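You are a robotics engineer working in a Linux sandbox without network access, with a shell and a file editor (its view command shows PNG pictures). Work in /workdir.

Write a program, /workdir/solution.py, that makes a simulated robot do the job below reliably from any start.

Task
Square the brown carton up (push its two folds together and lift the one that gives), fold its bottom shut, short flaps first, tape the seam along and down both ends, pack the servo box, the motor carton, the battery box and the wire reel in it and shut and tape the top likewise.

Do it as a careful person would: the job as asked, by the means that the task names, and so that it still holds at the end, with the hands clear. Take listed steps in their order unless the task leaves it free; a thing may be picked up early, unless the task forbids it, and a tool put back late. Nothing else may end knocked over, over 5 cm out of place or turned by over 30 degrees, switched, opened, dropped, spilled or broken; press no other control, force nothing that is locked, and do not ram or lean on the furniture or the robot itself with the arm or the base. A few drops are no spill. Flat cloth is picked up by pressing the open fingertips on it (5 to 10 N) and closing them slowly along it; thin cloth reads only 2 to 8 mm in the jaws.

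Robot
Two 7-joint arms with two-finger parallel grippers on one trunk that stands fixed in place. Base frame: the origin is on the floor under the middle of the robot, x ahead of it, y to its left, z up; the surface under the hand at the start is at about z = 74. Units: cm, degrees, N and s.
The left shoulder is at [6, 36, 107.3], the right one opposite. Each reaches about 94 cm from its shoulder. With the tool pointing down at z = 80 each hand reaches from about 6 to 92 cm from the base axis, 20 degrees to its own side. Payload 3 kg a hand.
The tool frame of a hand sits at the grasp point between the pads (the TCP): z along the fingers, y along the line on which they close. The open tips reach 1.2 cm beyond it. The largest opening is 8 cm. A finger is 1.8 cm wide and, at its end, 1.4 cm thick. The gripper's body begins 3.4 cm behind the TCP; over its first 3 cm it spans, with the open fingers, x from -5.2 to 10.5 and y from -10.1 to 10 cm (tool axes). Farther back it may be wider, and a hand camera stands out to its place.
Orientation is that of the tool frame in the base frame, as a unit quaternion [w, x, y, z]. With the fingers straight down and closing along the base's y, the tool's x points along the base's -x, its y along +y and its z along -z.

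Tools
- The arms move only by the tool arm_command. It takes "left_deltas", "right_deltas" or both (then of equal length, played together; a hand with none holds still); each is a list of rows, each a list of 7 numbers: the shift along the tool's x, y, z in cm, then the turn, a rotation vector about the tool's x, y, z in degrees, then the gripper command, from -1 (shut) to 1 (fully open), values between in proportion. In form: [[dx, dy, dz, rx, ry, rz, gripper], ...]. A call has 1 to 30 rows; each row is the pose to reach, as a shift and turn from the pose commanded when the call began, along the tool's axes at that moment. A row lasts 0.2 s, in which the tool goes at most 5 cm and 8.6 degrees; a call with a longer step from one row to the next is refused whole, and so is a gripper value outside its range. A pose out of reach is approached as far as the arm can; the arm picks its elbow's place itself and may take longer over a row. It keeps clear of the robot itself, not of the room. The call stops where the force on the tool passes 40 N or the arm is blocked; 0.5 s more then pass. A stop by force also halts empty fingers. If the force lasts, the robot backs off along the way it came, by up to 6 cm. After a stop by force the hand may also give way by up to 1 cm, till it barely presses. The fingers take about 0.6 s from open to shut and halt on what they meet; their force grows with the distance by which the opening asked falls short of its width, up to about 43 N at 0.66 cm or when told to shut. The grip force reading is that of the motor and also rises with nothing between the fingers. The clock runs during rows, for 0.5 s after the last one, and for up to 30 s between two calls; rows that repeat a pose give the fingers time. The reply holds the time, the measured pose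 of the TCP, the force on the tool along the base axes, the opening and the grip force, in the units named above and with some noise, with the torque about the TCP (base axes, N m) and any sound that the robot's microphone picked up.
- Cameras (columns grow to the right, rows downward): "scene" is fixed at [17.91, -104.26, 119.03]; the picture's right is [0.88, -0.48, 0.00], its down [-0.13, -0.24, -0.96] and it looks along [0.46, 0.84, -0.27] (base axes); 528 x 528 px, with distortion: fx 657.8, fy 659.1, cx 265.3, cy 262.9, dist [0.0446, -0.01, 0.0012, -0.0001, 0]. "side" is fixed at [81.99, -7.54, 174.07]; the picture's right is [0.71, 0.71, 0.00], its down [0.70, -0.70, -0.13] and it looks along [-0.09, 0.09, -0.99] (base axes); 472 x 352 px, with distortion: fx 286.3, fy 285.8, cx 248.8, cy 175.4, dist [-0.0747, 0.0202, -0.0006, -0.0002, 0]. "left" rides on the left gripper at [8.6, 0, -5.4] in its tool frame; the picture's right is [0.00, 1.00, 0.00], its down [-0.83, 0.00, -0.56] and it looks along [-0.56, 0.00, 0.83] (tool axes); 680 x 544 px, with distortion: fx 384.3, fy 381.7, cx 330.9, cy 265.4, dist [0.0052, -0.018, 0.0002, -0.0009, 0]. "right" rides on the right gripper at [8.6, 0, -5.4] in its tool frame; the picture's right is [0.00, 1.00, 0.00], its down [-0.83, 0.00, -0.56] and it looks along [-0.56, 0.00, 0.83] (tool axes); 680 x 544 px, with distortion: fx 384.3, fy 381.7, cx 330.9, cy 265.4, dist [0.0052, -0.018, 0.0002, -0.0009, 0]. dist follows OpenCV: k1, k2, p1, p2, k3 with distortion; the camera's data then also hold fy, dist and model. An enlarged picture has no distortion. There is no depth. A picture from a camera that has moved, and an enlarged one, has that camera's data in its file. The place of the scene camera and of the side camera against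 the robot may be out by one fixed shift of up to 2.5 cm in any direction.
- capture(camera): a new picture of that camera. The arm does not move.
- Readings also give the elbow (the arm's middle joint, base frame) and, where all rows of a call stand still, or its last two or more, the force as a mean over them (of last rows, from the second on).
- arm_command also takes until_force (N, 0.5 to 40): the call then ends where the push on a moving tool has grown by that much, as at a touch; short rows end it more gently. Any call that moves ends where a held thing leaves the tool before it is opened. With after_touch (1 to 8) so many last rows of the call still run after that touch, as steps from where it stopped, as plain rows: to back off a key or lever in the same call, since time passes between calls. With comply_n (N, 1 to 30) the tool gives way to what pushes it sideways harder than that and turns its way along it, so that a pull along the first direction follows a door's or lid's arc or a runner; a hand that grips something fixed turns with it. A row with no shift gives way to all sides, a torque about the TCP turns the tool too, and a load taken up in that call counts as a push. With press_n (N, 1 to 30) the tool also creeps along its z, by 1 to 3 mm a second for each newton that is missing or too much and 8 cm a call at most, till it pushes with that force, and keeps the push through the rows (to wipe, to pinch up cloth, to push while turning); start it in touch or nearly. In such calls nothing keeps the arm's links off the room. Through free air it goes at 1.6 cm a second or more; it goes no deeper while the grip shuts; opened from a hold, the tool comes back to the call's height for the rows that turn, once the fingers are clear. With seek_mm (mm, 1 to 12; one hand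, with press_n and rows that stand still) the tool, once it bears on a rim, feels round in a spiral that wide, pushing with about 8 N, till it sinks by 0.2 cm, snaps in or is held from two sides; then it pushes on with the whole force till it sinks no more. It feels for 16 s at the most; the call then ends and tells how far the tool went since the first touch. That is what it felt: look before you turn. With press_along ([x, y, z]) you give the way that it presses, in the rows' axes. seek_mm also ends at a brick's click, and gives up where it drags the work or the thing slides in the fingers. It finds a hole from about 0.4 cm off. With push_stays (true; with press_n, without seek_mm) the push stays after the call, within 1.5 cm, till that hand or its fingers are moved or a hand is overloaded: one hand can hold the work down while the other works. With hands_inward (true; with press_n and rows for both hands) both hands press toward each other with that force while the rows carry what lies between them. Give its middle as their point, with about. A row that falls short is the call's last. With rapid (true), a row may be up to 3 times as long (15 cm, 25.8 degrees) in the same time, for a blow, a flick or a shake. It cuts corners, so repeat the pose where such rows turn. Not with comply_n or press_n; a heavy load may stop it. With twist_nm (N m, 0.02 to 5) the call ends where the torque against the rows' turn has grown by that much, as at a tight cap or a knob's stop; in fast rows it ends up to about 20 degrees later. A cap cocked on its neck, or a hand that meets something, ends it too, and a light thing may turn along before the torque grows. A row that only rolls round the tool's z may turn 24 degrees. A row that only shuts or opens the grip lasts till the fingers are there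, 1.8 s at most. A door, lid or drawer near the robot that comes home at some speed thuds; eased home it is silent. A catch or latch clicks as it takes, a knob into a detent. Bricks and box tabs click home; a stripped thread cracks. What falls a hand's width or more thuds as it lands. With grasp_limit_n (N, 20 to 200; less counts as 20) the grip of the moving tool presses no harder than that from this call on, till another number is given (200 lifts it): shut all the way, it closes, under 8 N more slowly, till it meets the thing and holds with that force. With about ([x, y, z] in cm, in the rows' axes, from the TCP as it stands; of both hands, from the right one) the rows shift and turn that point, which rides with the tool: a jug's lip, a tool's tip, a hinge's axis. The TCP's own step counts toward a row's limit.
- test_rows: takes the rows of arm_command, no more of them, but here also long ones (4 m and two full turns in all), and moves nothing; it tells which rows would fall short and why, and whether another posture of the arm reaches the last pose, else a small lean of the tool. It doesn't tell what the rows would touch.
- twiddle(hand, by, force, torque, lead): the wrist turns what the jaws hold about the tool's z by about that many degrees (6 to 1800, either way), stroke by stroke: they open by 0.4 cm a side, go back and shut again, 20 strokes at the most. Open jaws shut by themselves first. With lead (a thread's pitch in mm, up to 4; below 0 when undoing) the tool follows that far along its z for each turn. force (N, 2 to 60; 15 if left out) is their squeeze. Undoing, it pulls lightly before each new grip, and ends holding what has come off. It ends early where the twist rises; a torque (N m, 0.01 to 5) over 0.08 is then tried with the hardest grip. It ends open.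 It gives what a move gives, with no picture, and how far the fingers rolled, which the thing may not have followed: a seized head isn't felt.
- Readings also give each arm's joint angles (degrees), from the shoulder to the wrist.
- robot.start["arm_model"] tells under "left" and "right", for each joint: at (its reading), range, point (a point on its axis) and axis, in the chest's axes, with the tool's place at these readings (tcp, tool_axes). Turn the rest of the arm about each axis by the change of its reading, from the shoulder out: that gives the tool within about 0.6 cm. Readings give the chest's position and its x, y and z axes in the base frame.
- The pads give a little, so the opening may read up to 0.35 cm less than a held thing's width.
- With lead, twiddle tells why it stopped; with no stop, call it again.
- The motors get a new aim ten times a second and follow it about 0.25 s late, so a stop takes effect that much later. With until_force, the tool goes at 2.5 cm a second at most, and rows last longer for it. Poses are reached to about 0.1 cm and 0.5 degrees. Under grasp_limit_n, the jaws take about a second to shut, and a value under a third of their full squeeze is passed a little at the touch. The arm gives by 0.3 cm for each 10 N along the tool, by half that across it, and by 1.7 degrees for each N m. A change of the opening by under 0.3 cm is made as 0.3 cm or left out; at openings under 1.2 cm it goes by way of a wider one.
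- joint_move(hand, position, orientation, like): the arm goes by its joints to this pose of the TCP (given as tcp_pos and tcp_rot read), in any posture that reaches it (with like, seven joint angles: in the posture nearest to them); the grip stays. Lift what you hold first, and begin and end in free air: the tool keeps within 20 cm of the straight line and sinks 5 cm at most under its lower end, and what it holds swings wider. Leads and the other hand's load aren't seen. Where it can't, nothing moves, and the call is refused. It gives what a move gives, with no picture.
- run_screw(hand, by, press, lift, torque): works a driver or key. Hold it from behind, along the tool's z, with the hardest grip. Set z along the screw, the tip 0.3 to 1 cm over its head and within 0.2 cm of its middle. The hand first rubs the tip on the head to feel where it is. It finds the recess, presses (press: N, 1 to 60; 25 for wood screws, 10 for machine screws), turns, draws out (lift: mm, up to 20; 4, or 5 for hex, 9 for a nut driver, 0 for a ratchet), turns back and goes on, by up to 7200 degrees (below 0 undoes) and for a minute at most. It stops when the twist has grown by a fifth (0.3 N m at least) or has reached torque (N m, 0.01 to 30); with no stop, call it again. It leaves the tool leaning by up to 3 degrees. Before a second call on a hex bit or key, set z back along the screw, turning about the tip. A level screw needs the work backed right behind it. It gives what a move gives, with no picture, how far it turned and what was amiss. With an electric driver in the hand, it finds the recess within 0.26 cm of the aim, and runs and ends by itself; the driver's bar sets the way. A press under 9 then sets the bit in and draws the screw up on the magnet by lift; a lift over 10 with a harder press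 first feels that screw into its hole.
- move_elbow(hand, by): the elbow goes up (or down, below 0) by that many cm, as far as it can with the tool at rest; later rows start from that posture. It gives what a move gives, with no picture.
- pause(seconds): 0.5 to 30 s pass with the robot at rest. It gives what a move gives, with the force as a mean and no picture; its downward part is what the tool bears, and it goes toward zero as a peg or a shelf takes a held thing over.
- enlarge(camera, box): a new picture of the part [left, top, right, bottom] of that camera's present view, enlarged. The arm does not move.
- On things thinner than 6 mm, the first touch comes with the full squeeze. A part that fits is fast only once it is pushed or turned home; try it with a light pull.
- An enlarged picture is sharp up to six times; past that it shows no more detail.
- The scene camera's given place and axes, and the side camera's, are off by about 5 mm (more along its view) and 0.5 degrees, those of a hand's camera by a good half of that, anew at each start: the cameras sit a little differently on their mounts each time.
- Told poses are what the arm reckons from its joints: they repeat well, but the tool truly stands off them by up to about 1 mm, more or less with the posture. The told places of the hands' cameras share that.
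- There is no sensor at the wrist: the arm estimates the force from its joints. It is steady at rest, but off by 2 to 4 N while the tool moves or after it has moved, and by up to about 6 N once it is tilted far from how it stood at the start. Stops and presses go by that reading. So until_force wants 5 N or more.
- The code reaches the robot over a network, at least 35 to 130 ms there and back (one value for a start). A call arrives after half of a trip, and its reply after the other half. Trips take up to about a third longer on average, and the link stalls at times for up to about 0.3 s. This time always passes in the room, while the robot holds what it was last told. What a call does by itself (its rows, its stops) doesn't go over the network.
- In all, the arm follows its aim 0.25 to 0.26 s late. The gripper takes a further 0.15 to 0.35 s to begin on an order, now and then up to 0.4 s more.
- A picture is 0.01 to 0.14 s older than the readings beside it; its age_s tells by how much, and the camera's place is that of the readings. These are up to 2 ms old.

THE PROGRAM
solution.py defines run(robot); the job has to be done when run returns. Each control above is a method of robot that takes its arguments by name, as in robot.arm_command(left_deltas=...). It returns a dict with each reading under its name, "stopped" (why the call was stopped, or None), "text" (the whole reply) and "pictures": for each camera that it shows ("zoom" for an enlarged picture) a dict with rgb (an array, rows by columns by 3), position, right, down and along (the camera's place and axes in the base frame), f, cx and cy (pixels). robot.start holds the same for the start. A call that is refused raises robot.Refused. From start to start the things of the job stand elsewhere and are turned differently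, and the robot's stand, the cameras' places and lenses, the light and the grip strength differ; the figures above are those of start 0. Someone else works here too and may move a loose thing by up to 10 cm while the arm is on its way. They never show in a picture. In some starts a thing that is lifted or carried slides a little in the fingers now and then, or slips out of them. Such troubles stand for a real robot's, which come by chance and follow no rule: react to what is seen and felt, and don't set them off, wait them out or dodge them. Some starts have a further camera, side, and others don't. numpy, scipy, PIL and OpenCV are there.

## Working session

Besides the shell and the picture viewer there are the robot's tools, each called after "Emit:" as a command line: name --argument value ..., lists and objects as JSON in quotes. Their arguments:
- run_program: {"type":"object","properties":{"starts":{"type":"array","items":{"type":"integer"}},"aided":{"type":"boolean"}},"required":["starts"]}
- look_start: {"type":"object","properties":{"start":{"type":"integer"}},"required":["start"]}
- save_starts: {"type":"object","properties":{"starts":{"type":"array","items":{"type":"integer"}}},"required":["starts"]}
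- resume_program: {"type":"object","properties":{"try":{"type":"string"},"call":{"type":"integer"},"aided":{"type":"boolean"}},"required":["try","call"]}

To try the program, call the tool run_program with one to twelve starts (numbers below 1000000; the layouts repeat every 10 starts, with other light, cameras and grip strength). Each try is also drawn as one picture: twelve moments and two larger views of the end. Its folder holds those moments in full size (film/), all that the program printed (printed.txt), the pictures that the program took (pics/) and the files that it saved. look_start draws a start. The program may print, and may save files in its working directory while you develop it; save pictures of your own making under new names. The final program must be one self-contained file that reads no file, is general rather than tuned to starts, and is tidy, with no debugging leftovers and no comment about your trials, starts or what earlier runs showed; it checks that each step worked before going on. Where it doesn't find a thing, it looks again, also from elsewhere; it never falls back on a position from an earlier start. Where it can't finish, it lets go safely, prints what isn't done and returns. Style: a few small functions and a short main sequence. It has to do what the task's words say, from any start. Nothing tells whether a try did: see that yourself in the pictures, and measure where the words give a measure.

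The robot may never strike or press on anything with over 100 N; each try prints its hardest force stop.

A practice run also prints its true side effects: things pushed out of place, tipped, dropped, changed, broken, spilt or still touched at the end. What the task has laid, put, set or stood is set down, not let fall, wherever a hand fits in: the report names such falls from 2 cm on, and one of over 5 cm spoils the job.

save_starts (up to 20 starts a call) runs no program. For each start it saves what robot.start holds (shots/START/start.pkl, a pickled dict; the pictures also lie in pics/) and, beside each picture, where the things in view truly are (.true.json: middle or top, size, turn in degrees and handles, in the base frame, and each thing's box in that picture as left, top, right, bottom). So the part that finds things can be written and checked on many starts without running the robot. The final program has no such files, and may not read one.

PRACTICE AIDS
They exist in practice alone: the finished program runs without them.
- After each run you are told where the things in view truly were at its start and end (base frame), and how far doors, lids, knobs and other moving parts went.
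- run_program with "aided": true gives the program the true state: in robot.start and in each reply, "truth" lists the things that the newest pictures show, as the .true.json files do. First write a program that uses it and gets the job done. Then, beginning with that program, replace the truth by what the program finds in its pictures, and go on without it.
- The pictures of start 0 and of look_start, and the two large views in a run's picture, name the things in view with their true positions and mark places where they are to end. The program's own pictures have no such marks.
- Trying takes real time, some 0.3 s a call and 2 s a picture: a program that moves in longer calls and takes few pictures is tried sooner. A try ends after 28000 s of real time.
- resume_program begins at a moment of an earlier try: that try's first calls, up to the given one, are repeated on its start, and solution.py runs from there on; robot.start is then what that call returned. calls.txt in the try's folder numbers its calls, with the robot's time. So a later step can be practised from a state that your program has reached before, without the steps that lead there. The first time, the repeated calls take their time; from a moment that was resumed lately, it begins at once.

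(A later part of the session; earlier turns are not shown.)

Emit:
run_program --starts '[70,71,72,73,74,75]' --aided true

```text
start 70: the program ran to its end; ended at 784 s after 466 calls; force stops 0; side effects: none; picture: runs/051_start70/film.png
truly, at the start (base frame, cm): brown carton middle [75.6, -4.7, 74.2], turned -91.0 degrees; servo box middle [78.6, 14.8, 76.1], turned -175.0 degrees; brown carton inside top [71.1, -4.6, 81.8], turned -91.0 degrees; motor carton middle [69.8, 14.9, 75.9], turned -93.0 degrees; battery box middle [78.4, 25.5, 76.0], turned 176.0 degrees; wire reel middle [69.4, 25.4, 76.0], turned -179.0 degrees; brown carton back bottom flap middle [66.4, -19.5, 75.1], turned to 0.0 degrees (shut 90.0, open 0.0); brown carton right bottom flap middle [66.8, -23.1, 74.4], turned to -0.0 degrees (shut 90.0, open 0.0); brown carton back wall middle [75.3, -19.7, 75.1], turned to 178.0 degrees (shut 90.0, open 0.0); brown carton front bottom flap middle [66.7, -4.5, 74.2], turned to 0.0 degrees (shut 90.0, open 0.0); brown carton right wall middle [75.3, -23.2, 74.4], turned to 2.0 degrees (shut 90.0, open 0.0); brown carton left bottom flap middle [67.1, -1.0, 74.8], turned to 0.0 degrees (shut 90.0, open 0.0); brown carton left wall middle [75.6, -1.2, 74.8], turned to 2.0 degrees (shut 90.0, open 0.0); brown carton back top flap middle [84.2, -19.8, 75.1], turned to 0.0 degrees (shut 90.0, open 0.0); spares tray middle [74.1, 20.2, 74.6], turned -179.0 degrees; brown carton right top flap middle [83.8, -23.3, 74.4], turned to -0.0 degrees (shut 90.0, open 0.0)
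truly, at the end (base frame, cm): brown carton middle [66.7, -7.2, 86.6], turned 164.0 degrees; servo box middle [78.6, 14.8, 76.1], turned -175.0 degrees; brown carton inside top [64.5, -14.6, 91.1], turned 164.0 degrees; motor carton middle [69.8, 14.9, 75.9], turned -93.0 degrees; battery box middle [78.4, 25.5, 76.0], turned 176.0 degrees; wire reel middle [69.4, 25.4, 76.0], turned -179.0 degrees; brown carton back bottom flap middle [63.4, -18.3, 91.7], turned to 90.1 degrees (shut 90.0, open 0.0); brown carton right bottom flap middle [57.4, -12.5, 91.3], turned to 90.0 degrees (shut 90.0, open 0.0); brown carton back wall middle [62.3, -21.9, 86.6], turned to 90.4 degrees (shut 90.0, open 0.0); brown carton left bottom flap middle [71.6, -16.6, 91.3], turned to 90.0 degrees (shut 90.0, open 0.0); brown carton front bottom flap middle [65.6, -10.9, 91.7], turned to 90.3 degrees (shut 90.0, open 0.0); brown carton right wall middle [53.7, -11.4, 86.6], turned to 89.6 degrees (shut 90.0, open 0.0); brown carton left wall middle [75.2, -17.7, 86.6], turned to 89.6 degrees (shut 90.0, open 0.0); brown carton back top flap middle [62.3, -21.9, 77.8], turned to 0.6 degrees (shut 90.0, open 0.0); brown carton right top flap middle [53.8, -11.4, 78.2], turned to -0.0 degrees (shut 90.0, open 0.0); brown carton left top flap middle [75.2, -17.7, 78.2], turned to 0.0 degrees (shut 90.0, open 0.0)
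truly, parts that move: brown carton back bottom flap turns from 90 (shut) to 0 (open) degrees: 0 at the start, -2.3 to 90.3 on the way, 90.1 at the end; brown carton right bottom flap turns from 90 (shut) to 0 (open) degrees: -0 at the start, -0 to 147 on the way, 90 at the end; brown carton back wall turns from 90 (shut) to 0 (open) degrees: 178 at the start, 45 to 178 on the way, 90.4 at the end; brown carton front bottom flap turns from 90 (shut) to 0 (open) degrees: 0 at the start, 0 to 90.3 on the way, 90.3 at the end; brown carton right wall turns from 90 (shut) to 0 (open) degrees: 2 at the start, 2 to 135 on the way, 89.6 at the end; brown carton left bottom flap turns from 90 (shut) to 0 (open) degrees: 0 at the start, 0 to 148.2 on the way, 90 at the end; brown carton left wall turns from 90 (shut) to 0 (open) degrees: 2 at the start, 2 to 135 on the way, 89.6 at the end; brown carton back top flap turns from 90 (shut) to 0 (open) degrees: 0 at the start, -0.2 to 1 on the way, 0.6 at the end
Not done: tape the bottom; turn the carton over; spread the long top flaps; spread the short top flaps; pack the servo box; pack the motor carton; pack the battery box; pack the wire reel; fold the top shut; tape the top

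start 71: the program ran to its end; ended at 714 s after 444 calls; force stops 0; side effects: none; picture: runs/051_start71/film.png
truly, at the start (base frame, cm): brown carton middle [71.0, 4.3, 74.2], turned -91.0 degrees; servo box middle [78.6, 33.8, 76.1], turned -99.0 degrees; brown carton inside top [66.6, 4.4, 81.8], turned -91.0 degrees; motor carton middle [76.3, 25.3, 75.9], turned -17.0 degrees; battery box middle [68.2, 36.3, 76.0], turned -108.0 degrees; wire reel middle [65.9, 27.6, 76.0], turned -103.0 degrees; brown carton back bottom flap middle [61.9, -10.6, 75.1], turned to 0.0 degrees (shut 90.0, open 0.0); brown carton back wall middle [70.8, -10.7, 75.1], turned to 178.0 degrees (shut 90.0, open 0.0); brown carton right bottom flap middle [62.2, -14.1, 74.4], turned to -0.0 degrees (shut 90.0, open 0.0); brown carton back top flap middle [79.7, -10.9, 75.1], turned to 0.0 degrees (shut 90.0, open 0.0); brown carton front bottom flap middle [62.1, 4.4, 74.2], turned to 0.0 degrees (shut 90.0, open 0.0); brown carton left bottom flap middle [62.6, 7.9, 74.8], turned to 0.0 degrees (shut 90.0, open 0.0); brown carton left wall middle [71.1, 7.8, 74.8], turned to 2.0 degrees (shut 90.0, open 0.0); brown carton front top flap middle [79.9, 4.1, 74.2], turned to 0.0 degrees (shut 90.0, open 0.0); brown carton left top flap middle [79.6, 7.7, 74.8], turned to 0.0 degrees (shut 90.0, open 0.0); red tape gun middle [70.7, -36.0, 76.9], turned 4.0 degrees
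truly, at the end (base frame, cm): brown carton middle [66.4, 0.8, 79.2], turned -21.0 degrees; servo box middle [65.4, -2.9, 76.0], turned -112.0 degrees; brown carton inside top [63.6, -6.3, 74.8], turned -21.0 degrees; motor carton middle [62.6, -9.8, 75.8], turned 69.0 degrees; battery box middle [62.7, -9.7, 78.9], turned 68.0 degrees; wire reel middle [65.4, -3.1, 79.3], turned -104.0 degrees; brown carton right top flap middle [70.6, -9.2, 83.9], turned to 90.0 degrees (shut 90.0, open 0.0); brown carton left top flap middle [56.9, -3.6, 83.8], turned to 91.1 degrees (shut 90.0, open 0.0); brown carton left wall middle [53.3, -2.3, 79.2], turned to 88.4 degrees (shut 90.0, open 0.0); brown carton right wall middle [74.1, -10.5, 79.2], turned to 88.4 degrees (shut 90.0, open 0.0); brown carton back top flap middle [62.5, -10.1, 84.3], turned to 90.2 degrees (shut 90.0, open 0.0); brown carton front top flap middle [65.0, -2.7, 84.3], turned to 90.3 degrees (shut 90.0, open 0.0); brown carton left bottom flap middle [56.9, -3.6, 74.5], turned to 89.7 degrees (shut 90.0, open 0.0); brown carton back wall middle [61.1, -13.6, 79.2], turned to 91.6 degrees (shut 90.0, open 0.0); brown carton back bottom flap middle [62.5, -10.1, 74.2], turned to 90.0 degrees (shut 90.0, open 0.0); brown carton front bottom flap middle [65.0, -2.7, 74.2], turned to 90.0 degrees (shut 90.0, open 0.0)
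truly, parts that move: brown carton back bottom flap turns from 90 (shut) to 0 (open) degrees: 0 at the start, -2.3 to 90.4 on the way, 90 at the end; brown carton back wall turns from 90 (shut) to 0 (open) degrees: 178 at the start, 45 to 178 on the way, 91.6 at the end; brown carton right bottom flap turns from 90 (shut) to 0 (open) degrees: -0 at the start, -0 to 154.2 on the way, 89.8 at the end; brown carton back top flap turns from 90 (shut) to 0 (open) degrees: 0 at the start, -114.7 to 90.3 on the way, 90.2 at the end; brown carton front bottom flap turns from 90 (shut) to 0 (open) degrees: 0 at the start, 0 to 90.4 on the way, 90 at the end; brown carton left bottom flap turns from 90 (shut) to 0 (open) degrees: 0 at the start, 0 to 141.4 on the way, 89.7 at the end; brown carton left wall turns from 90 (shut) to 0 (open) degrees: 2 at the start, 2 to 135 on the way, 88.4 at the end; brown carton front top flap turns from 90 (shut) to 0 (open) degrees: 0 at the start, -114.1 to 90.4 on the way, 90.3 at the end
pack the wire reel: the wire reel has been moved
Done: the carton is packed and taped.

start 72: the program ran to its end; ended at 740 s after 444 calls; force stops 0; side effects: none; picture: runs/051_start72/film.png
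truly, at the start (base frame, cm): brown carton middle [74.2, 1.3, 74.2], turned -103.0 degrees; servo box middle [72.0, 25.0, 76.1], turned 99.0 degrees; brown carton inside top [69.9, 2.3, 81.8], turned -103.0 degrees; motor carton middle [71.5, 33.8, 75.9], turned -179.0 degrees; battery box middle [82.6, 25.9, 76.0], turned 90.0 degrees; wire reel middle [82.1, 34.9, 76.0], turned 95.0 degrees; brown carton back bottom flap middle [62.2, -11.3, 75.1], turned to 0.0 degrees (shut 90.0, open 0.0); brown carton right bottom flap middle [61.8, -14.8, 74.4], turned to -0.0 degrees (shut 90.0, open 0.0); brown carton back wall middle [70.9, -13.3, 75.1], turned to 178.0 degrees (shut 90.0, open 0.0); brown carton front bottom flap middle [65.6, 3.3, 74.2], turned to 0.0 degrees (shut 90.0, open 0.0); brown carton left bottom flap middle [66.8, 6.6, 74.8], turned to 0.0 degrees (shut 90.0, open 0.0); brown carton back top flap middle [79.6, -15.3, 75.1], turned to 0.0 degrees (shut 90.0, open 0.0); brown carton left wall middle [75.0, 4.7, 74.8], turned to 2.0 degrees (shut 90.0, open 0.0); brown carton front top flap middle [82.9, -0.7, 74.2], turned to 0.0 degrees (shut 90.0, open 0.0); brown carton left top flap middle [83.3, 2.8, 74.8], turned to 0.0 degrees (shut 90.0, open 0.0); red tape gun middle [74.7, -38.1, 76.9], turned 7.0 degrees
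truly, at the end (base frame, cm): brown carton middle [67.1, 0.9, 79.2], turned -20.0 degrees; servo box middle [65.9, -2.6, 76.0], turned 70.0 degrees; brown carton inside top [64.4, -6.4, 74.8], turned -20.0 degrees; motor carton middle [63.3, -9.8, 75.8], turned -110.0 degrees; battery box middle [63.4, -9.5, 78.9], turned -110.0 degrees; wire reel middle [65.9, -3.0, 79.3], turned 76.0 degrees; brown carton right top flap middle [71.4, -8.9, 83.9], turned to 90.0 degrees (shut 90.0, open 0.0); brown carton left top flap middle [57.6, -3.9, 83.9], turned to 90.0 degrees (shut 90.0, open 0.0); brown carton right wall middle [75.0, -10.2, 79.2], turned to 89.5 degrees (shut 90.0, open 0.0); brown carton left wall middle [54.0, -2.6, 79.2], turned to 89.5 degrees (shut 90.0, open 0.0); brown carton back top flap middle [63.2, -10.0, 84.3], turned to 90.2 degrees (shut 90.0, open 0.0); brown carton front top flap middle [65.8, -2.7, 84.3], turned to 90.3 degrees (shut 90.0, open 0.0); brown carton left bottom flap middle [57.6, -3.9, 74.5], turned to 89.7 degrees (shut 90.0, open 0.0); brown carton back wall middle [61.9, -13.6, 79.2], turned to 90.5 degrees (shut 90.0, open 0.0); brown carton back bottom flap middle [63.2, -10.0, 74.2], turned to 90.0 degrees (shut 90.0, open 0.0); brown carton front bottom flap middle [65.8, -2.7, 74.2], turned to 90.0 degrees (shut 90.0, open 0.0)
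truly, parts that move: brown carton back bottom flap turns from 90 (shut) to 0 (open) degrees: 0 at the start, -2.2 to 90.4 on the way, 90 at the end; brown carton right bottom flap turns from 90 (shut) to 0 (open) degrees: -0 at the start, -0 to 152.7 on the way, 89.7 at the end; brown carton back wall turns from 90 (shut) to 0 (open) degrees: 178 at the start, 45 to 178 on the way, 90.5 at the end; brown carton front bottom flap turns from 90 (shut) to 0 (open) degrees: 0 at the start, 0 to 90.4 on the way, 90 at the end; brown carton left bottom flap turns from 90 (shut) to 0 (open) degrees: 0 at the start, 0 to 143.9 on the way, 89.7 at the end; brown carton back top flap turns from 90 (shut) to 0 (open) degrees: 0 at the start, -115 to 90.3 on the way, 90.2 at the end; brown carton left wall turns from 90 (shut) to 0 (open) degrees: 2 at the start, 2 to 135 on the way, 89.5 at the end; brown carton front top flap turns from 90 (shut) to 0 (open) degrees: 0 at the start, -113.9 to 90.3 on the way, 90.3 at the end
pack the battery box: the battery box has been moved
Done: the carton is packed and taped.

start 73: the program ran to its end; ended at 621 s after 387 calls; force stops 0; side effects: none; picture: runs/051_start73/film.png
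truly, at the start (base frame, cm): brown carton middle [67.0, 2.5, 74.2], turned -81.0 degrees; servo box middle [74.5, 27.1, 76.1], turned -174.0 degrees; brown carton inside top [62.6, 1.7, 81.8], turned -81.0 degrees; motor carton middle [65.7, 27.1, 75.9], turned -92.0 degrees; battery box middle [74.1, 37.8, 76.0], turned 177.0 degrees; wire reel middle [65.1, 37.7, 76.0], turned -178.0 degrees; brown carton back wall middle [69.4, -12.3, 75.1], turned to 178.0 degrees (shut 90.0, open 0.0); brown carton back bottom flap middle [60.7, -13.8, 75.1], turned to 0.0 degrees (shut 90.0, open 0.0); brown carton right wall middle [70.0, -15.8, 74.4], turned to 2.0 degrees (shut 90.0, open 0.0); brown carton right bottom flap middle [61.6, -17.2, 74.4], turned to -0.0 degrees (shut 90.0, open 0.0); brown carton back top flap middle [78.2, -10.9, 75.1], turned to 0.0 degrees (shut 90.0, open 0.0); brown carton front bottom flap middle [58.2, 1.0, 74.2], turned to 0.0 degrees (shut 90.0, open 0.0); spares tray middle [69.9, 32.4, 74.6], turned -178.0 degrees; brown carton left wall middle [66.4, 5.9, 74.8], turned to 2.0 degrees (shut 90.0, open 0.0); red tape gun middle [73.2, -31.9, 76.9], turned 2.0 degrees; brown carton left bottom flap middle [58.0, 4.5, 74.8], turned to 0.0 degrees (shut 90.0, open 0.0)
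truly, at the end (base frame, cm): brown carton middle [63.6, 7.1, 86.6], turned 166.0 degrees; servo box middle [74.5, 27.1, 76.1], turned -174.0 degrees; brown carton inside top [61.8, -0.3, 91.1], turned 166.0 degrees; motor carton middle [65.7, 27.1, 75.9], turned -92.0 degrees; battery box middle [74.1, 37.8, 76.0], turned 177.0 degrees; wire reel middle [65.1, 37.7, 76.0], turned -178.0 degrees; brown carton back bottom flap middle [60.1, -4.7, 94.0], turned to 53.0 degrees (shut 90.0, open 0.0); brown carton front bottom flap middle [62.8, 4.2, 94.0], turned to 53.2 degrees (shut 90.0, open 0.0); brown carton back wall middle [59.4, -7.7, 86.6], turned to 92.1 degrees (shut 90.0, open 0.0); brown carton right bottom flap middle [54.3, 1.4, 91.3], turned to 90.0 degrees (shut 90.0, open 0.0); brown carton left bottom flap middle [68.7, -1.9, 91.4], turned to 88.7 degrees (shut 90.0, open 0.0); brown carton right wall middle [50.6, 2.4, 86.6], turned to 87.9 degrees (shut 90.0, open 0.0); brown carton left wall middle [72.4, -2.9, 86.6], turned to 87.9 degrees (shut 90.0, open 0.0); red tape gun middle [73.7, -31.8, 76.9], turned 3.0 degrees; spares tray middle [69.9, 32.4, 74.6], turned -178.0 degrees; brown carton back top flap middle [59.4, -7.6, 77.8], turned to 1.3 degrees (shut 90.0, open 0.0)
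truly, parts that move: brown carton back wall turns from 90 (shut) to 0 (open) degrees: 178 at the start, 45 to 178 on the way, 92.1 at the end; brown carton back bottom flap turns from 90 (shut) to 0 (open) degrees: 0 at the start, -2.2 to 90.3 on the way, 53 at the end; brown carton right wall turns from 90 (shut) to 0 (open) degrees: 2 at the start, 2 to 135 on the way, 87.9 at the end; brown carton right bottom flap turns from 90 (shut) to 0 (open) degrees: -0 at the start, -0 to 150.2 on the way, 90 at the end; brown carton back top flap turns from 90 (shut) to 0 (open) degrees: 0 at the start, -0.2 to 1.7 on the way, 1.3 at the end; brown carton front bottom flap turns from 90 (shut) to 0 (open) degrees: 0 at the start, 0 to 90.3 on the way, 53.2 at the end; brown carton left wall turns from 90 (shut) to 0 (open) degrees: 2 at the start, 2 to 135 on the way, 87.9 at the end; brown carton left bottom flap turns from 90 (shut) to 0 (open) degrees: 0 at the start, 0 to 146.1 on the way, 88.7 at the end
tape the bottom: the tape does not take on the card
tape the bottom: the tape does not take on the card
tape the bottom: the tape does not take on the card
tape the bottom: the tape does not take on the card
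tape the bottom: the tape does not take on the card
tape the bottom: the tape does not take on the card
Not done: tape the bottom; turn the carton over; spread the long top flaps; spread the short top flaps; pack the servo box; pack the motor carton; pack the battery box; pack the wire reel; fold the top shut; tape the top

start 74: the program ran to its end; ended at 742 s after 446 calls; force stops 0; side effects: none; picture: runs/051_start74/film.png
truly, at the start (base frame, cm): brown carton middle [68.0, 4.9, 74.2], turned -69.0 degrees; servo box middle [78.4, 28.1, 76.1], turned 176.0 degrees; brown carton inside top [63.8, 3.3, 81.8], turned -69.0 degrees; motor carton middle [69.7, 29.5, 75.9], turned -102.0 degrees; battery box middle [79.9, 38.7, 76.0], turned 167.0 degrees; wire reel middle [71.0, 40.1, 76.0], turned 172.0 degrees; brown carton back bottom flap middle [65.0, -12.3, 75.1], turned to 0.0 degrees (shut 90.0, open 0.0); brown carton right bottom flap middle [66.6, -15.4, 74.4], turned to -0.0 degrees (shut 90.0, open 0.0); brown carton front bottom flap middle [59.7, 1.8, 74.2], turned to 0.0 degrees (shut 90.0, open 0.0); brown carton left bottom flap middle [58.8, 5.2, 74.8], turned to 0.0 degrees (shut 90.0, open 0.0); brown carton back wall middle [73.3, -9.1, 75.1], turned to 178.0 degrees (shut 90.0, open 0.0); brown carton left wall middle [66.7, 8.2, 74.8], turned to 2.0 degrees (shut 90.0, open 0.0); red tape gun middle [73.5, -27.1, 76.9], turned 3.0 degrees; brown carton back top flap middle [81.6, -5.9, 75.1], turned to 0.0 degrees (shut 90.0, open 0.0); brown carton front top flap middle [76.3, 8.1, 74.2], turned to 0.0 degrees (shut 90.0, open 0.0); brown carton left top flap middle [74.7, 11.2, 74.8], turned to 0.0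 degrees (shut 90.0, open 0.0)
truly, at the end (base frame, cm): brown carton middle [67.2, 5.6, 79.2], turned -19.0 degrees; servo box middle [66.3, 2.0, 76.0], turned -109.0 degrees; brown carton inside top [64.7, -1.7, 74.8], turned -19.0 degrees; motor carton middle [63.8, -5.1, 75.8], turned 71.0 degrees; battery box middle [63.7, -5.3, 78.9], turned -109.0 degrees; wire reel middle [66.2, 1.7, 79.3], turned 150.0 degrees; brown carton left top flap middle [57.9, 0.7, 83.9], turned to 90.0 degrees (shut 90.0, open 0.0); brown carton right top flap middle [71.8, -4.2, 83.9], turned to 90.0 degrees (shut 90.0, open 0.0); brown carton left wall middle [54.2, 1.9, 79.2], turned to 89.1 degrees (shut 90.0, open 0.0); brown carton right wall middle [75.4, -5.4, 79.2], turned to 89.1 degrees (shut 90.0, open 0.0); brown carton front top flap middle [66.0, 2.0, 84.3], turned to 90.3 degrees (shut 90.0, open 0.0); brown carton back top flap middle [63.7, -5.4, 84.3], turned to 90.2 degrees (shut 90.0, open 0.0); brown carton left bottom flap middle [57.9, 0.7, 74.5], turned to 89.8 degrees (shut 90.0, open 0.0); brown carton back wall middle [62.4, -9.0, 79.2], turned to 90.9 degrees (shut 90.0, open 0.0); brown carton front bottom flap middle [66.0, 2.0, 74.2], turned to 90.0 degrees (shut 90.0, open 0.0); brown carton back bottom flap middle [63.7, -5.4, 74.2], turned to 90.0 degrees (shut 90.0, open 0.0)
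truly, parts that move: brown carton back bottom flap turns from 90 (shut) to 0 (open) degrees: 0 at the start, -2.3 to 90.4 on the way, 90 at the end; brown carton right bottom flap turns from 90 (shut) to 0 (open) degrees: -0 at the start, -0 to 143.6 on the way, 89.7 at the end; brown carton front bottom flap turns from 90 (shut) to 0 (open) degrees: 0 at the start, 0 to 90.5 on the way, 90 at the end; brown carton left bottom flap turns from 90 (shut) to 0 (open) degrees: 0 at the start, 0 to 153.8 on the way, 89.8 at the end; brown carton back wall turns from 90 (shut) to 0 (open) degrees: 178 at the start, 45 to 178 on the way, 90.9 at the end; brown carton left wall turns from 90 (shut) to 0 (open) degrees: 2 at the start, 2 to 135 on the way, 89.1 at the end; brown carton back top flap turns from 90 (shut) to 0 (open) degrees: 0 at the start, -115.5 to 90.3 on the way, 90.2 at the end; brown carton front top flap turns from 90 (shut) to 0 (open) degrees: 0 at the start, -115 to 90.3 on the way, 90.3 at the end
tape the bottom: stopped in row 9 (right hand): the held thing left the tool; the commanded pose is now the measured one
Done: the carton is packed and taped.

start 75: the program ran to its end; ended at 760 s after 446 calls; force stops 0; side effects: none; picture: runs/051_start75/film.png
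truly, at the start (base frame, cm): brown carton middle [74.5, 2.2, 74.2], turned -104.0 degrees; servo box middle [68.8, 35.2, 76.1], turned 128.0 degrees; brown carton inside top [70.2, 3.2, 81.8], turned -104.0 degrees; motor carton middle [64.1, 42.7, 75.9], turned -150.0 degrees; battery box middle [77.7, 41.1, 76.0], turned 119.0 degrees; wire reel middle [72.8, 48.7, 76.0], turned 124.0 degrees; brown carton back wall middle [71.0, -12.4, 75.1], turned to 178.0 degrees (shut 90.0, open 0.0); brown carton back bottom flap middle [62.4, -10.3, 75.1], turned to 0.0 degrees (shut 90.0, open 0.0); brown carton right wall middle [70.2, -15.9, 74.4], turned to 2.0 degrees (shut 90.0, open 0.0); brown carton right bottom flap middle [61.9, -13.9, 74.4], turned to -0.0 degrees (shut 90.0, open 0.0); brown carton back top flap middle [79.6, -14.5, 75.1], turned to 0.0 degrees (shut 90.0, open 0.0); brown carton right top flap middle [78.4, -17.8, 74.4], turned to -0.0 degrees (shut 90.0, open 0.0); brown carton front bottom flap middle [65.9, 4.2, 74.2], turned to 0.0 degrees (shut 90.0, open 0.0); brown carton left wall middle [75.3, 5.6, 74.8], turned to 2.0 degrees (shut 90.0, open 0.0); brown carton left bottom flap middle [67.1, 7.6, 74.8], turned to 0.0 degrees (shut 90.0, open 0.0); red tape gun middle [72.1, -34.0, 76.9], turned 0.0 degrees
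truly, at the end (base frame, cm): brown carton middle [67.4, 2.6, 79.2], turned -21.0 degrees; servo box middle [66.4, -0.9, 76.0], turned 69.0 degrees; brown carton inside top [64.7, -4.6, 74.8], turned -21.0 degrees; motor carton middle [63.7, -8.0, 75.8], turned -111.0 degrees; battery box middle [63.7, -8.0, 78.9], turned -111.0 degrees; wire reel middle [66.3, -1.2, 79.3], turned 93.0 degrees; brown carton left top flap middle [57.9, -2.0, 83.9], turned to 90.0 degrees (shut 90.0, open 0.0); brown carton right top flap middle [71.6, -7.3, 83.9], turned to 90.0 degrees (shut 90.0, open 0.0); brown carton left wall middle [54.3, -0.7, 79.2], turned to 89.0 degrees (shut 90.0, open 0.0); brown carton right wall middle [75.2, -8.6, 79.2], turned to 89.0 degrees (shut 90.0, open 0.0); brown carton front top flap middle [66.0, -1.0, 84.3], turned to 90.3 degrees (shut 90.0, open 0.0); brown carton back top flap middle [63.5, -8.3, 84.3], turned to 90.2 degrees (shut 90.0, open 0.0); brown carton left bottom flap middle [57.9, -2.0, 74.5], turned to 89.7 degrees (shut 90.0, open 0.0); brown carton right bottom flap middle [71.6, -7.3, 74.5], turned to 89.7 degrees (shut 90.0, open 0.0); brown carton back wall middle [62.2, -11.9, 79.2], turned to 91.0 degrees (shut 90.0, open 0.0); brown carton front bottom flap middle [66.0, -1.0, 74.2], turned to 90.0 degrees (shut 90.0, open 0.0)
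truly, parts that move: brown carton back wall turns from 90 (shut) to 0 (open) degrees: 178 at the start, 45 to 178 on the way, 91 at the end; brown carton back bottom flap turns from 90 (shut) to 0 (open) degrees: 0 at the start, -2.2 to 90.3 on the way, 90 at the end; brown carton right wall turns from 90 (shut) to 0 (open) degrees: 2 at the start, 2 to 135 on the way, 89 at the end; brown carton right bottom flap turns from 90 (shut) to 0 (open) degrees: -0 at the start, -0 to 150.5 on the way, 89.7 at the end; brown carton back top flap turns from 90 (shut) to 0 (open) degrees: 0 at the start, -115.4 to 90.3 on the way, 90.2 at the end; brown carton right top flap turns from 90 (shut) to 0 (open) degrees: -0 at the start, -68.3 to 146.8 on the way, 90 at the end; brown carton front bottom flap turns from 90 (shut) to 0 (open) degrees: 0 at the start, 0 to 90.3 on the way, 90 at the end; brown carton left wall turns from 90 (shut) to 0 (open) degrees: 2 at the start, 2 to 135 on the way, 89 at the end
pack the battery box: the battery box has been moved
Done: the carton is packed and taped.
```

```bash
cd /workdir; grep -n -E "CONTRAST|CREEP|==|OFFSET|HELD|heard" runs/051_start70/detail.txt | cut -c1-200 | sed -n 1,60p
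```

```text
1:== find the tape gun and the parts
14:   OFFSET right [-0.16 -0.16  0.  ]
58:   OFFSET left [ 0.09 -0.43  0.  ]
59:== bring the carton within reach
71:== square the carton up
91:== stand it bottom up
109:== fold the bottom shut
130:== tape the bottom
148:   HELD red tape gun [-3.67  1.74 -0.07] yaw 159.0 tilt 91
160:  #141 t233 lay_tape:727  r[ 85.  -21.4 102.6] F[ 9 -4 -5] g2.19 G26 heard=rip
161:   CREEP [-13.55  -4.55 -22.  ] -> [-11.85  -4.55 -22.  ]
162:  #142 t235 lay_tape:728  r[ 84.8 -21.3 105.6] F[ 9 -3 -6] g2.19 G26 heard=rip
163:   CREEP [-11.85  -1.5  -22.  ] -> [-11.65  -1.5  -22.  ]
168:  #147 t242 lay_tape:730  r[ 83.2 -20.7 108.3] F[ 4 -1  0] g2.19 G26 heard=rip
169:   CREEP [-10.3    1.75 -22.  ] -> [-10.3   0.8 -22. ]
170:  #148 t244 lay_tape:731  r[ 80.2 -19.8 108.3] F[ 8 -3  4] g2.19 G25 heard=rip
173:  #151 t255 lay_tape:734  r[ 53.8 -11.1 110.4] F[ 6 -2 -5] g2.19 G26 heard=rip, rip, rip, rip
179:  #157 t265 lay_tape:736  r[ 38.8  -6.2 101.5] F[ 0 -1 -3] g2.19 G26 heard=rip
180:   CREEP [13.55 -1.6  62.  ] -> [12.35 -1.6  62.  ]
181:  #158 t266 lay_tape:737  r[38.9 -6.2 98.9] F[-2  0 -3] g2.19 G26 heard=rip
182:   CREEP [12.35 -4.15 62.  ] -> [12.15 -4.15 62.  ]
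183:  #159 t270 lay_tape:738  r[ 44.4  -8.  103.7] F[ 2 -1 -4] g2.21 G26 heard=snap
188:   HELD red tape gun [-3.67  1.78  0.01] yaw -20.0 tilt 90
215:   HELD red tape gun [-3.65  1.77 -0.06] yaw 159.0 tilt 91
228:  #199 t328 lay_tape:727  r[ 85.  -21.1 102.6] F[ 7 -3 -3] g2.21 G26 heard=rip
229:   CREEP [-13.55  -4.55 -22.  ] -> [-11.6   -4.55 -22.  ]
230:  #200 t330 lay_tape:728  r[ 84.8 -21.  105.6] F[ 8 -4 -6] g2.23 G26 heard=rip
231:   CREEP [-11.6  -1.5 -22. ] -> [-11.4  -1.5 -22. ]
232:  #201 t333 lay_tape:729  r[ 83.4 -20.5 109.2] F[ 4  0 -5] g2.19 G26 heard=rip
236:  #205 t336 lay_tape:730  r[ 83.4 -20.5 108.3] F[ 4 -3 -1] g2.19 G26 heard=rip
237:   CREEP [-10.3    1.75 -22.  ] -> [-10.3   0.8 -22. ]
238:  #206 t339 lay_tape:731  r[ 80.4 -19.6 108.3] F[ 8 -3  4] g2.19 G26 heard=rip
241:  #209 t350 lay_tape:734  r[ 54.  -11.  110.4] F[ 6  0 -4] g2.19 G26 heard=rip, rip, rip, rip
247:  #215 t359 lay_tape:736  r[ 38.9  -6.1 101.4] F[ 0  1 -2] g2.19 G26 heard=rip
248:   CREEP [13.55 -1.6  62.  ] -> [12.35 -1.6  62.  ]
249:  #216 t361 lay_tape:737  r[39.  -6.1 98.9] F[-2  1 -4] g2.19 G26 heard=rip
250:   CREEP [12.35 -4.15 62.  ] -> [12.15 -4.15 62.  ]
251:  #217 t365 lay_tape:738  r[ 44.5  -7.9 103.7] F[ 1  0 -7] g2.21 G26 heard=snap
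256:   HELD red tape gun [-3.7   1.79 -0.04] yaw -20.0 tilt 90
283:   HELD red tape gun [-3.66  1.8   0.06] yaw 159.0 tilt 91
296:  #257 t426 lay_tape:727  r[ 85.1 -20.8 102.7] F[ 9 -2 -5] g2.21 G27 heard=rip
297:   CREEP [-13.55  -4.55 -22.  ] -> [-11.6   -4.55 -22.  ]
298:  #258 t428 lay_tape:728  r[ 84.9 -20.8 105.7] F[ 8 -4 -4] g2.23 G26 heard=rip
299:   CREEP [-11.6  -1.5 -22. ] -> [-11.4  -1.5 -22. ]
305:  #264 t435 lay_tape:730  r[ 83.5 -20.3 108.2] F[ 4 -2  3] g2.19 G26 heard=rip
306:   CREEP [-10.3    1.75 -22.  ] -> [-10.3    0.55 -22.  ]
307:  #265 t437 lay_tape:731  r[ 80.6 -19.5 108.3] F[10 -3  6] g2.19 G26 heard=rip
310:  #268 t448 lay_tape:734  r[ 54.  -11.1 110.2] F[ 4 -1 -6] g2.19 G26 heard=rip, rip, rip, rip
317:  #275 t458 lay_tape:736  r[ 39.   -6.4 101.5] F[-1  1 -3] g2.19 G26 heard=rip
318:   CREEP [13.55 -1.6  62.  ] -> [12.1 -1.6 62. ]
319:  #276 t460 lay_tape:737  r[39.2 -6.4 98.9] F[ 0 -1 -4] g2.21 G26 heard=rip
320:   CREEP [12.1  -4.15 62.  ] -> [11.9  -4.15 62.  ]
321:  #277 t464 lay_tape:738  r[ 44.7  -8.2 103.8] F[ 2 -2 -5] g2.23 G26 heard=snap
326:   HELD red tape gun [-3.6   1.81 -0.04] yaw -19.0 tilt 90
353:   HELD red tape gun [-3.66  1.73  0.02] yaw 161.0 tilt 90
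365:  #316 t524 lay_tape:727  r[ 85.5 -20.8 102.6] F[ 8 -2 -4] g2.19 G26 heard=rip
366:   CREEP [-13.55  -4.55 -22.  ] -> [-11.85  -4.55 -22.  ]
367:  #317 t526 lay_tape:728  r[ 85.3 -20.8 105.7] F[ 8 -2 -4] g2.21 G26 heard=rip
368:   CREEP [-11.85  -1.5  -22.  ] -> [-11.65  -1.5  -22.  ]
374:  #323 t533 lay_tape:730  r[ 83.6 -20.2 108.2] F[ 6 -1  2] g2.19 G26 heard=rip
```

```bash
cd /workdir && awk '/== tape the bottom/{f=1} f' runs/051_start73/detail.txt | cut -c1-180 | head -70; grep -E "OFFSET" runs/051_start73/detail.txt
```

```text
== tape the bottom
  fit41 card [64.46 -1.81 72.49 89.79 93.82 52.48 50.67] overlap 0.973 (0.7s)
   ERR standing [ 0.   -0.04  0.  ] yaw 0.8 true corner 90.4
  #118 t199 find_thing:389  r[ 72.9 -34.6 113.7] F[0 0 1] g7.94
  fit42 gun [ 73.09 -31.86   2.4 ] overlap 0.937 (0.2s)
  fit43 gun [  65.48  -35.28 -144.47] overlap 0.340 (0.1s)
  #120 t201 find_thing:389  r[ 74.2 -27.6 100.8] F[-1  0  2] g7.94
  fit44 gun [ 73.07 -31.86   2.65] overlap 0.956 (0.1s)
  fit45 gun [  65.73  -35.22 -147.02] overlap 0.362 (0.1s)
   FOUND tape gun 1 [ 73.07 -31.86] 3
   ERR tape gun [-0.12  0.05 -2.9 ] yaw 0.7 tilt 0
  #123 t205 take_gun:812  r[ 69.6 -33.8  83.8] F[0 0 2] g5.94
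  fit46 gun [0.1  0.04] overlap 0.922 (0.1s)
  #125 t209 take_gun:814  r[ 69.6 -33.9  76.9] F[0 1 2] g5.94
  #126 t210 take_gun:814  r[ 69.5 -33.9  76.9] F[-1  1  3] g2.2 G20
  #127 t213 tape:828  r[ 67.8 -33.8  90.8] F[ 0  0 -3] g2.2 G20
  #128 t220 tape:830  r[ 85.7  -8.5 111.8] F[ 2  1 -3] g2.2 G20
   MOVED red tape gun [ 73.2 -31.9  76.9] -> [ 87.1  -7.7 108.1] 100.0 108
   HELD red tape gun [-3.47  1.71  1.21] yaw 100.0 tilt 108
  #130 t222 lay_tape:722  l[ 60.1  -0.5 103.3] F[1 0 0] g7.94
  #131 t223 lay_tape:723 joint_move l[ 60.1  -0.4 103.3] F[1 0 0] g7.94
  #132 t224 lay_tape:724  l[60.2 -0.4 99.3] F[ 0 -1  1] g7.94
  #133 t226 lay_tape:725  l[60.2 -0.5 93.4] F[ 1  1 11] g5.83
  #134 t228 lay_tape:726  r[ 87.4  -9.1 102.6] F[ 2  1 -5] g2.2 G19
  #135 t229 lay_tape:727  r[ 86.5  -8.8 102.6] F[ 3  0 -5] g2.2 G20
  #136 t230 lay_tape:727  r[ 86.3  -8.7 102.6] F[ 3  1 -4] g2.2 G20
  #137 t231 lay_tape:727  r[ 86.1  -8.7 102.6] F[ 3  0 -4] g2.2 G20
  #138 t232 lay_tape:727  r[ 85.8  -8.6 102.6] F[ 2  0 -4] g2.2 G20
  #139 t232 lay_tape:727  r[ 85.7  -8.5 102.7] F[ 3  0 -4] g2.2 G20
  #140 t233 lay_tape:727  r[ 85.4  -8.4 102.6] F[ 4  0 -4] g2.2 G20
  #141 t234 lay_tape:727  r[ 85.2  -8.4 102.6] F[ 6 -1 -4] g2.2 G20
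  #142 t235 lay_tape:727  r[ 85.   -8.4 102.7] F[ 6  0 -4] g2.22 G20
  #143 t236 lay_tape:727  r[ 84.7  -8.3 102.6] F[ 5  0 -4] g2.27 G20
  #144 t236 lay_tape:727  r[ 84.5  -8.2 102.7] F[ 6  0 -4] g2.29 G20
  #145 t237 lay_tape:727  r[ 84.3  -8.2 102.7] F[ 6  0 -5] g2.31 G20
  #146 t244 tape:835  r[ 67.3 -34.2  92.9] F[ 0  0 -2] g2.2 G20
  #147 t246 tape:835  r[ 69.8 -33.8  79.9] F[0 1 0] g2.2 G20
  #148 t249 tape:836  r[ 69.8 -33.8  77. ] F[-2  0  2] g2.2 G20 stopped=stopped in row 1 (right hand): the force on the tool changed by as much as was asked; the commanded pose now
  #149 t251 tape:836  r[ 69.8 -33.8  77. ] F[0 0 1] g6.01
  #150 t252 tape:836  r[ 69.7 -33.7  92. ] F[0 1 0] g6.01
tape the bottom: the tape does not take on the card
  #151 t254 withdraw:903  l[60.2 -0.6 94. ] F[0 0 6] g7.88
  #152 t256 withdraw:904  l[ 59.5  -0.2 109.6] F[ 2 -1  0] g7.92
  #153 t259 withdraw:906 joint_move l[ 56.  30. 116.] F[2 1 0] g7.92
  #154 t260 withdraw:903  r[ 69.8 -33.6  91.9] F[-1  0  2] g8.01
  #155 t262 withdraw:904  r[ 69.7 -33.6 110. ] F[-1  1  1] g8.01
  #156 t264 withdraw:906 joint_move r[ 56. -30. 116.] F[0 0 1] g8.01
  #157 t266 rest:321  l[ 59.8  15.7 121.2] F[1 2 1] g7.92 r[ 59.7 -19.6 121.2] F[-1  1  1] g8.01
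  #158 t267 rest:323 joint_move l[ 59.8  15.7 121.2] F[0 0 0] g7.92
  #159 t268 rest:323 joint_move r[ 59.8 -19.6 121.2] F[0 1 2] g8.01
  fit47 card [64.05 -1.43 73.11 89.4  89.26 51.91 49.56] overlap 0.975 (0.9s)
   ERR standing [-0.02 -0.05  0.  ] yaw 0.3 true corner 89.7
  #163 t271 find_thing:389  r[ 72.9 -34.6 113.8] F[-1  0  2] g8.01
  fit48 gun [ 73.61 -31.73   2.54] overlap 0.934 (0.2s)
  fit49 gun [  65.96  -35.26 -144.94] overlap 0.337 (0.2s)
  #165 t273 find_thing:389  r[ 74.8 -27.5 100.7] F[ 0 -1  3] g8.01
  fit50 gun [ 73.65 -31.82   2.7 ] overlap 0.957 (0.1s)
  fit51 gun [  66.13  -35.25 -146.88] overlap 0.364 (0.1s)
   MOVED red tape gun [ 87.1  -7.7 108.1] -> [ 73.7 -31.8  76.9] 3.0 0
   FOUND tape gun 1 [ 73.65 -31.82] 3
   ERR tape gun [-0.05 -0.02 -2.9 ] yaw -0.3 tilt 0
  #168 t277 take_gun:812  r[ 70.2 -33.8  83.9] F[0 1 2] g6.01
  fit52 gun [0.03 0.08] overlap 0.925 (0.1s)
  #170 t280 take_gun:814  r[ 70.2 -33.9  76.9] F[0 0 1] g6.01
  #171 t282 take_gun:814  r[ 70.2 -33.9  76.9] F[-1  0  2] g2.2 G20
  #172 t285 tape:828  r[ 67.8 -33.8  90.9] F[ 0  0 -3] g2.2 G20
  #173 t291 tape:830  r[ 85.4  -8.  111.7] F[ 3  0 -6] g2.2 G20
   MOVED red tape gun [ 73.7 -31.8  76.9] -> [ 86.8  -7.  108.1] 100.0 108
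   HELD red tape gun [-3.39  1.69  1.38] yaw 100.0 tilt 108
  #175 t293 lay_tape:722  l[ 59.6  -0.2 103.3] F[2 0 0] g7.92
   OFFSET right [0.27 0.2  0.  ]
   OFFSET left [-0.4  -0.02  0.  ]
```

```bash
cd /workdir && grep -n -E "fit[0-9]+ card" runs/051_start70/detail.txt | cut -c1-200 | tail -12; grep -h -o -E "G[0-9]+" runs/051_start73/detail.txt | sort | uniq -c; for r in runs/04[5-8]_* runs/05*; do echo -n "$r: "; grep -h -o -E " G[0-9]+" $r/detail.txt 2>/dev/null | tr -d ' G' | sort -n | tail -1; done | tr '\n' ';'
```

```text
89:  fit35 card [ 61.49 -15.42  -0.22  79.7 ] overlap 0.966 (0.4s)
92:  fit36 card [ 61.48 -15.41  -0.17  79.54] overlap 0.966 (0.3s)
107:  fit37 card [ 64.19 -14.46  71.2   81.12  -1.63  -0.29  -0.39] overlap 0.959 (0.6s)
110:  fit38 card [ 64.18 -14.47  71.26  80.91  -1.79  -0.31  -0.33] overlap 0.959 (0.6s)
119:  fit39 card [ 64.32 -14.6   71.44  89.69  89.02  -1.16   0.2 ] overlap 0.964 (0.7s)
128:  fit40 card [ 64.36 -14.5   71.76  88.47  86.36  51.97  48.69] overlap 0.966 (0.7s)
131:  fit41 card [ 64.33 -14.51  71.81  88.65  93.47  51.41  48.75] overlap 0.966 (0.7s)
197:  fit47 card [ 64.49 -14.38  72.06  88.69  88.92  79.19  64.69] overlap 0.966 (0.7s)
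265:  fit53 card [ 64.54 -14.4   72.58  88.67 100.35  80.81  63.93] overlap 0.965 (1.5s)
335:  fit59 card [ 64.59 -14.43  73.11  88.76  97.13  79.11  64.03] overlap 0.966 (0.9s)
403:  fit65 card [ 64.49 -14.45  73.2   88.53  92.46  80.08  65.69] overlap 0.966 (0.7s)
470:  fit71 card [ 64.63 -14.55  73.41  88.79  91.45  79.06  64.85] overlap 0.965 (0.8s)
      7 G19
    101 G20
      4 G21
runs/045_start30: runs/045_start32: runs/045_start33: 25;runs/045_start34: 23;runs/045_start35: 29;runs/045_start36: runs/045_start38: runs/045_start39: runs/046_start32: runs/046_start36: runs/047_start40: 43;runs/047_start42: 34;runs/047_start46: 25;runs/047_start48: 38;runs/047_start49: 45;runs/048_start49: 45;runs/048_start51: 40;runs/048_start53: 45;runs/048_start54: 39;runs/048_start55: 26;runs/048_start57: 34;runs/050_start60: 40;runs/050_start63: 32;runs/050_start66: 34;runs/050_start69: 41;runs/051_start70: 27;runs/051_start71: 45;runs/051_start72: 26;runs/051_start73: 21;runs/051_start74: 31;runs/051_start75: 26;
```

View /workdir/runs/051_start70/fit047.jpg

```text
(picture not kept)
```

```bash
cd /workdir && cat > tmp/gates.py <<'E'
import sys, glob, re, numpy as np, collections
np.set_printoptions(precision=0, suppress=True, linewidth=200)
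last = collections.defaultdict(list); con = []
for pat in sys.argv[1:]:
  for f in sorted(glob.glob(f'runs/{pat}_*/detail.txt')):
    step = None; fits = collections.OrderedDict()
    for l in open(f):
        if l.startswith('=='): step = l[3:].strip()
        m = re.match(r'  fit\d+ card \[(.*)\] overlap ([\d.]+)', l)
        if m:
            v = [float(x) for x in m[1].split()]
            if len(v) == 7: fits.setdefault(step, []).append(v + [float(m[2]) * 100])
        if 'CONTRAST' in l: con.append((f[5:16], min(float(x) for x in re.findall(r'-?\d+\.\d*', l))))
    for s, v in fits.items(): last[s].append(v[-1])
for s, v in last.items():
    v = np.array(v); print(s, len(v))
    print('    corner', np.sort(v[:, 3])[[0, 1, -2, -1]], 'shorts', np.sort(v[:, 4])[[0, 1, -2, -1]], 'longs', np.sort(v[:, 5:7].ravel())[[0, 1, 2, -3, -2, -1]], 'mean', np.sort(v[:, 5:7].mean(1))[[0, 1, -2, -1]], 'ov', np.sort(v[:, 7])[:2]) if len(v) > 1 else 0
print(sorted(c for _, c in con))
E
python3 tmp/gates.py 047 048 051
```

```text
stand it bottom up 17
    corner [81. 81. 83. 84.] shorts [-2. -2.  0.  1.] longs [-5. -3. -2.  2.  2.  3.] mean [-1. -1.  1.  3.] ov [95. 96.]
fold the short bottom flaps 11
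    corner [89. 89. 90. 90.] shorts [ 85.  86. 110. 114.] longs [-4. -3. -1.  2.  2.  3.] mean [-1. -1.  1.  1.] ov [96. 96.]
fold the long bottom flaps 11
    corner [89. 89. 90. 90.] shorts [ 80.  90. 113. 117.] longs [49. 51. 51. 54. 55. 55.] mean [50. 51. 53. 55.] ov [96. 96.]
tape the bottom 17
    corner [87. 88. 90. 90.] shorts [ 86.  89. 115. 120.] longs [ 48.  52.  56. 101. 112. 112.] mean [50. 67. 96. 97.] ov [95. 96.]
turn the carton over 15
    corner [90. 90. 91. 92.] shorts [-1. -1.  1.  1.] longs [-2. -1. -1.  2.  2.  4.] mean [-1. -0.  1.  3.] ov [96. 96.]
spread the long top flaps 15
    corner [90. 90. 92. 92.] shorts [-1. -1.  1.  1.] longs [-72. -71. -71. -67. -67. -65.] mean [-71. -70. -67. -67.] ov [96. 96.]
spread the short top flaps 15
    corner [90. 90. 92. 92.] shorts [-40. -38. -35. -34.] longs [-72. -71. -71. -67. -66. -66.] mean [-71. -70. -67. -67.] ov [96. 96.]
pack the servo box 15
    corner [90. 90. 92. 92.] shorts [-40. -38. -35. -34.] longs [-71. -71. -71. -67. -66. -66.] mean [-71. -70. -67. -67.] ov [94. 94.]
pack the motor carton 15
    corner [90. 90. 92. 92.] shorts [-40. -38. -35. -34.] longs [-71. -71. -71. -67. -66. -66.] mean [-70. -70. -67. -67.] ov [92. 93.]
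pack the battery box 15
    corner [90. 90. 92. 92.] shorts [-39. -38. -35. -34.] longs [-71. -71. -71. -67. -66. -65.] mean [-71. -70. -67. -67.] ov [93. 93.]
pack the wire reel 15
    corner [90. 90. 92. 92.] shorts [-40. -38. -35. -34.] longs [-71. -71. -71. -67. -66. -66.] mean [-71. -70. -67. -67.] ov [93. 94.]
fold the short top flaps 11
    corner [90. 90. 91. 92.] shorts [ 76.  85. 114. 115.] longs [-71. -71. -71. -66. -66. -64.] mean [-71. -70. -67. -67.] ov [94. 94.]
fold the long top flaps 11
    corner [90. 90. 92. 92.] shorts [78. 85. 90. 97.] longs [14. 15. 41. 45. 45. 47.] mean [15. 42. 44. 45.] ov [94. 94.]
tape the top 14
    corner [89. 90. 92. 92.] shorts [81. 84. 93. 97.] longs [ 44.  45.  76. 102. 102. 106.] mean [ 45.  79. 100. 104.] ov [94. 94.]
fold the bottom shut 6
    corner [88. 89. 89. 90.] shorts [81. 86. 93. 96.] longs [43. 44. 49. 52. 53. 53.] mean [48. 48. 51. 52.] ov [96. 97.]
fold the top shut 4
    corner [90. 91. 91. 91.] shorts [84. 85. 87. 88.] longs [39. 40. 42. 44. 44. 45.] mean [42. 42. 43. 44.] ov [95. 96.]
[-0.0, -0.0, 0.14, 0.14, 0.15, 0.15, 0.15, 0.15, 0.15, 0.15, 0.16, 0.16, 0.16, 0.16, 0.16, 0.17, 0.17, 0.22, 0.22, 0.22, 0.22, 0.23, 0.23, 0.23, 0.23, 0.23, 0.24, 0.24, 0.25]
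```

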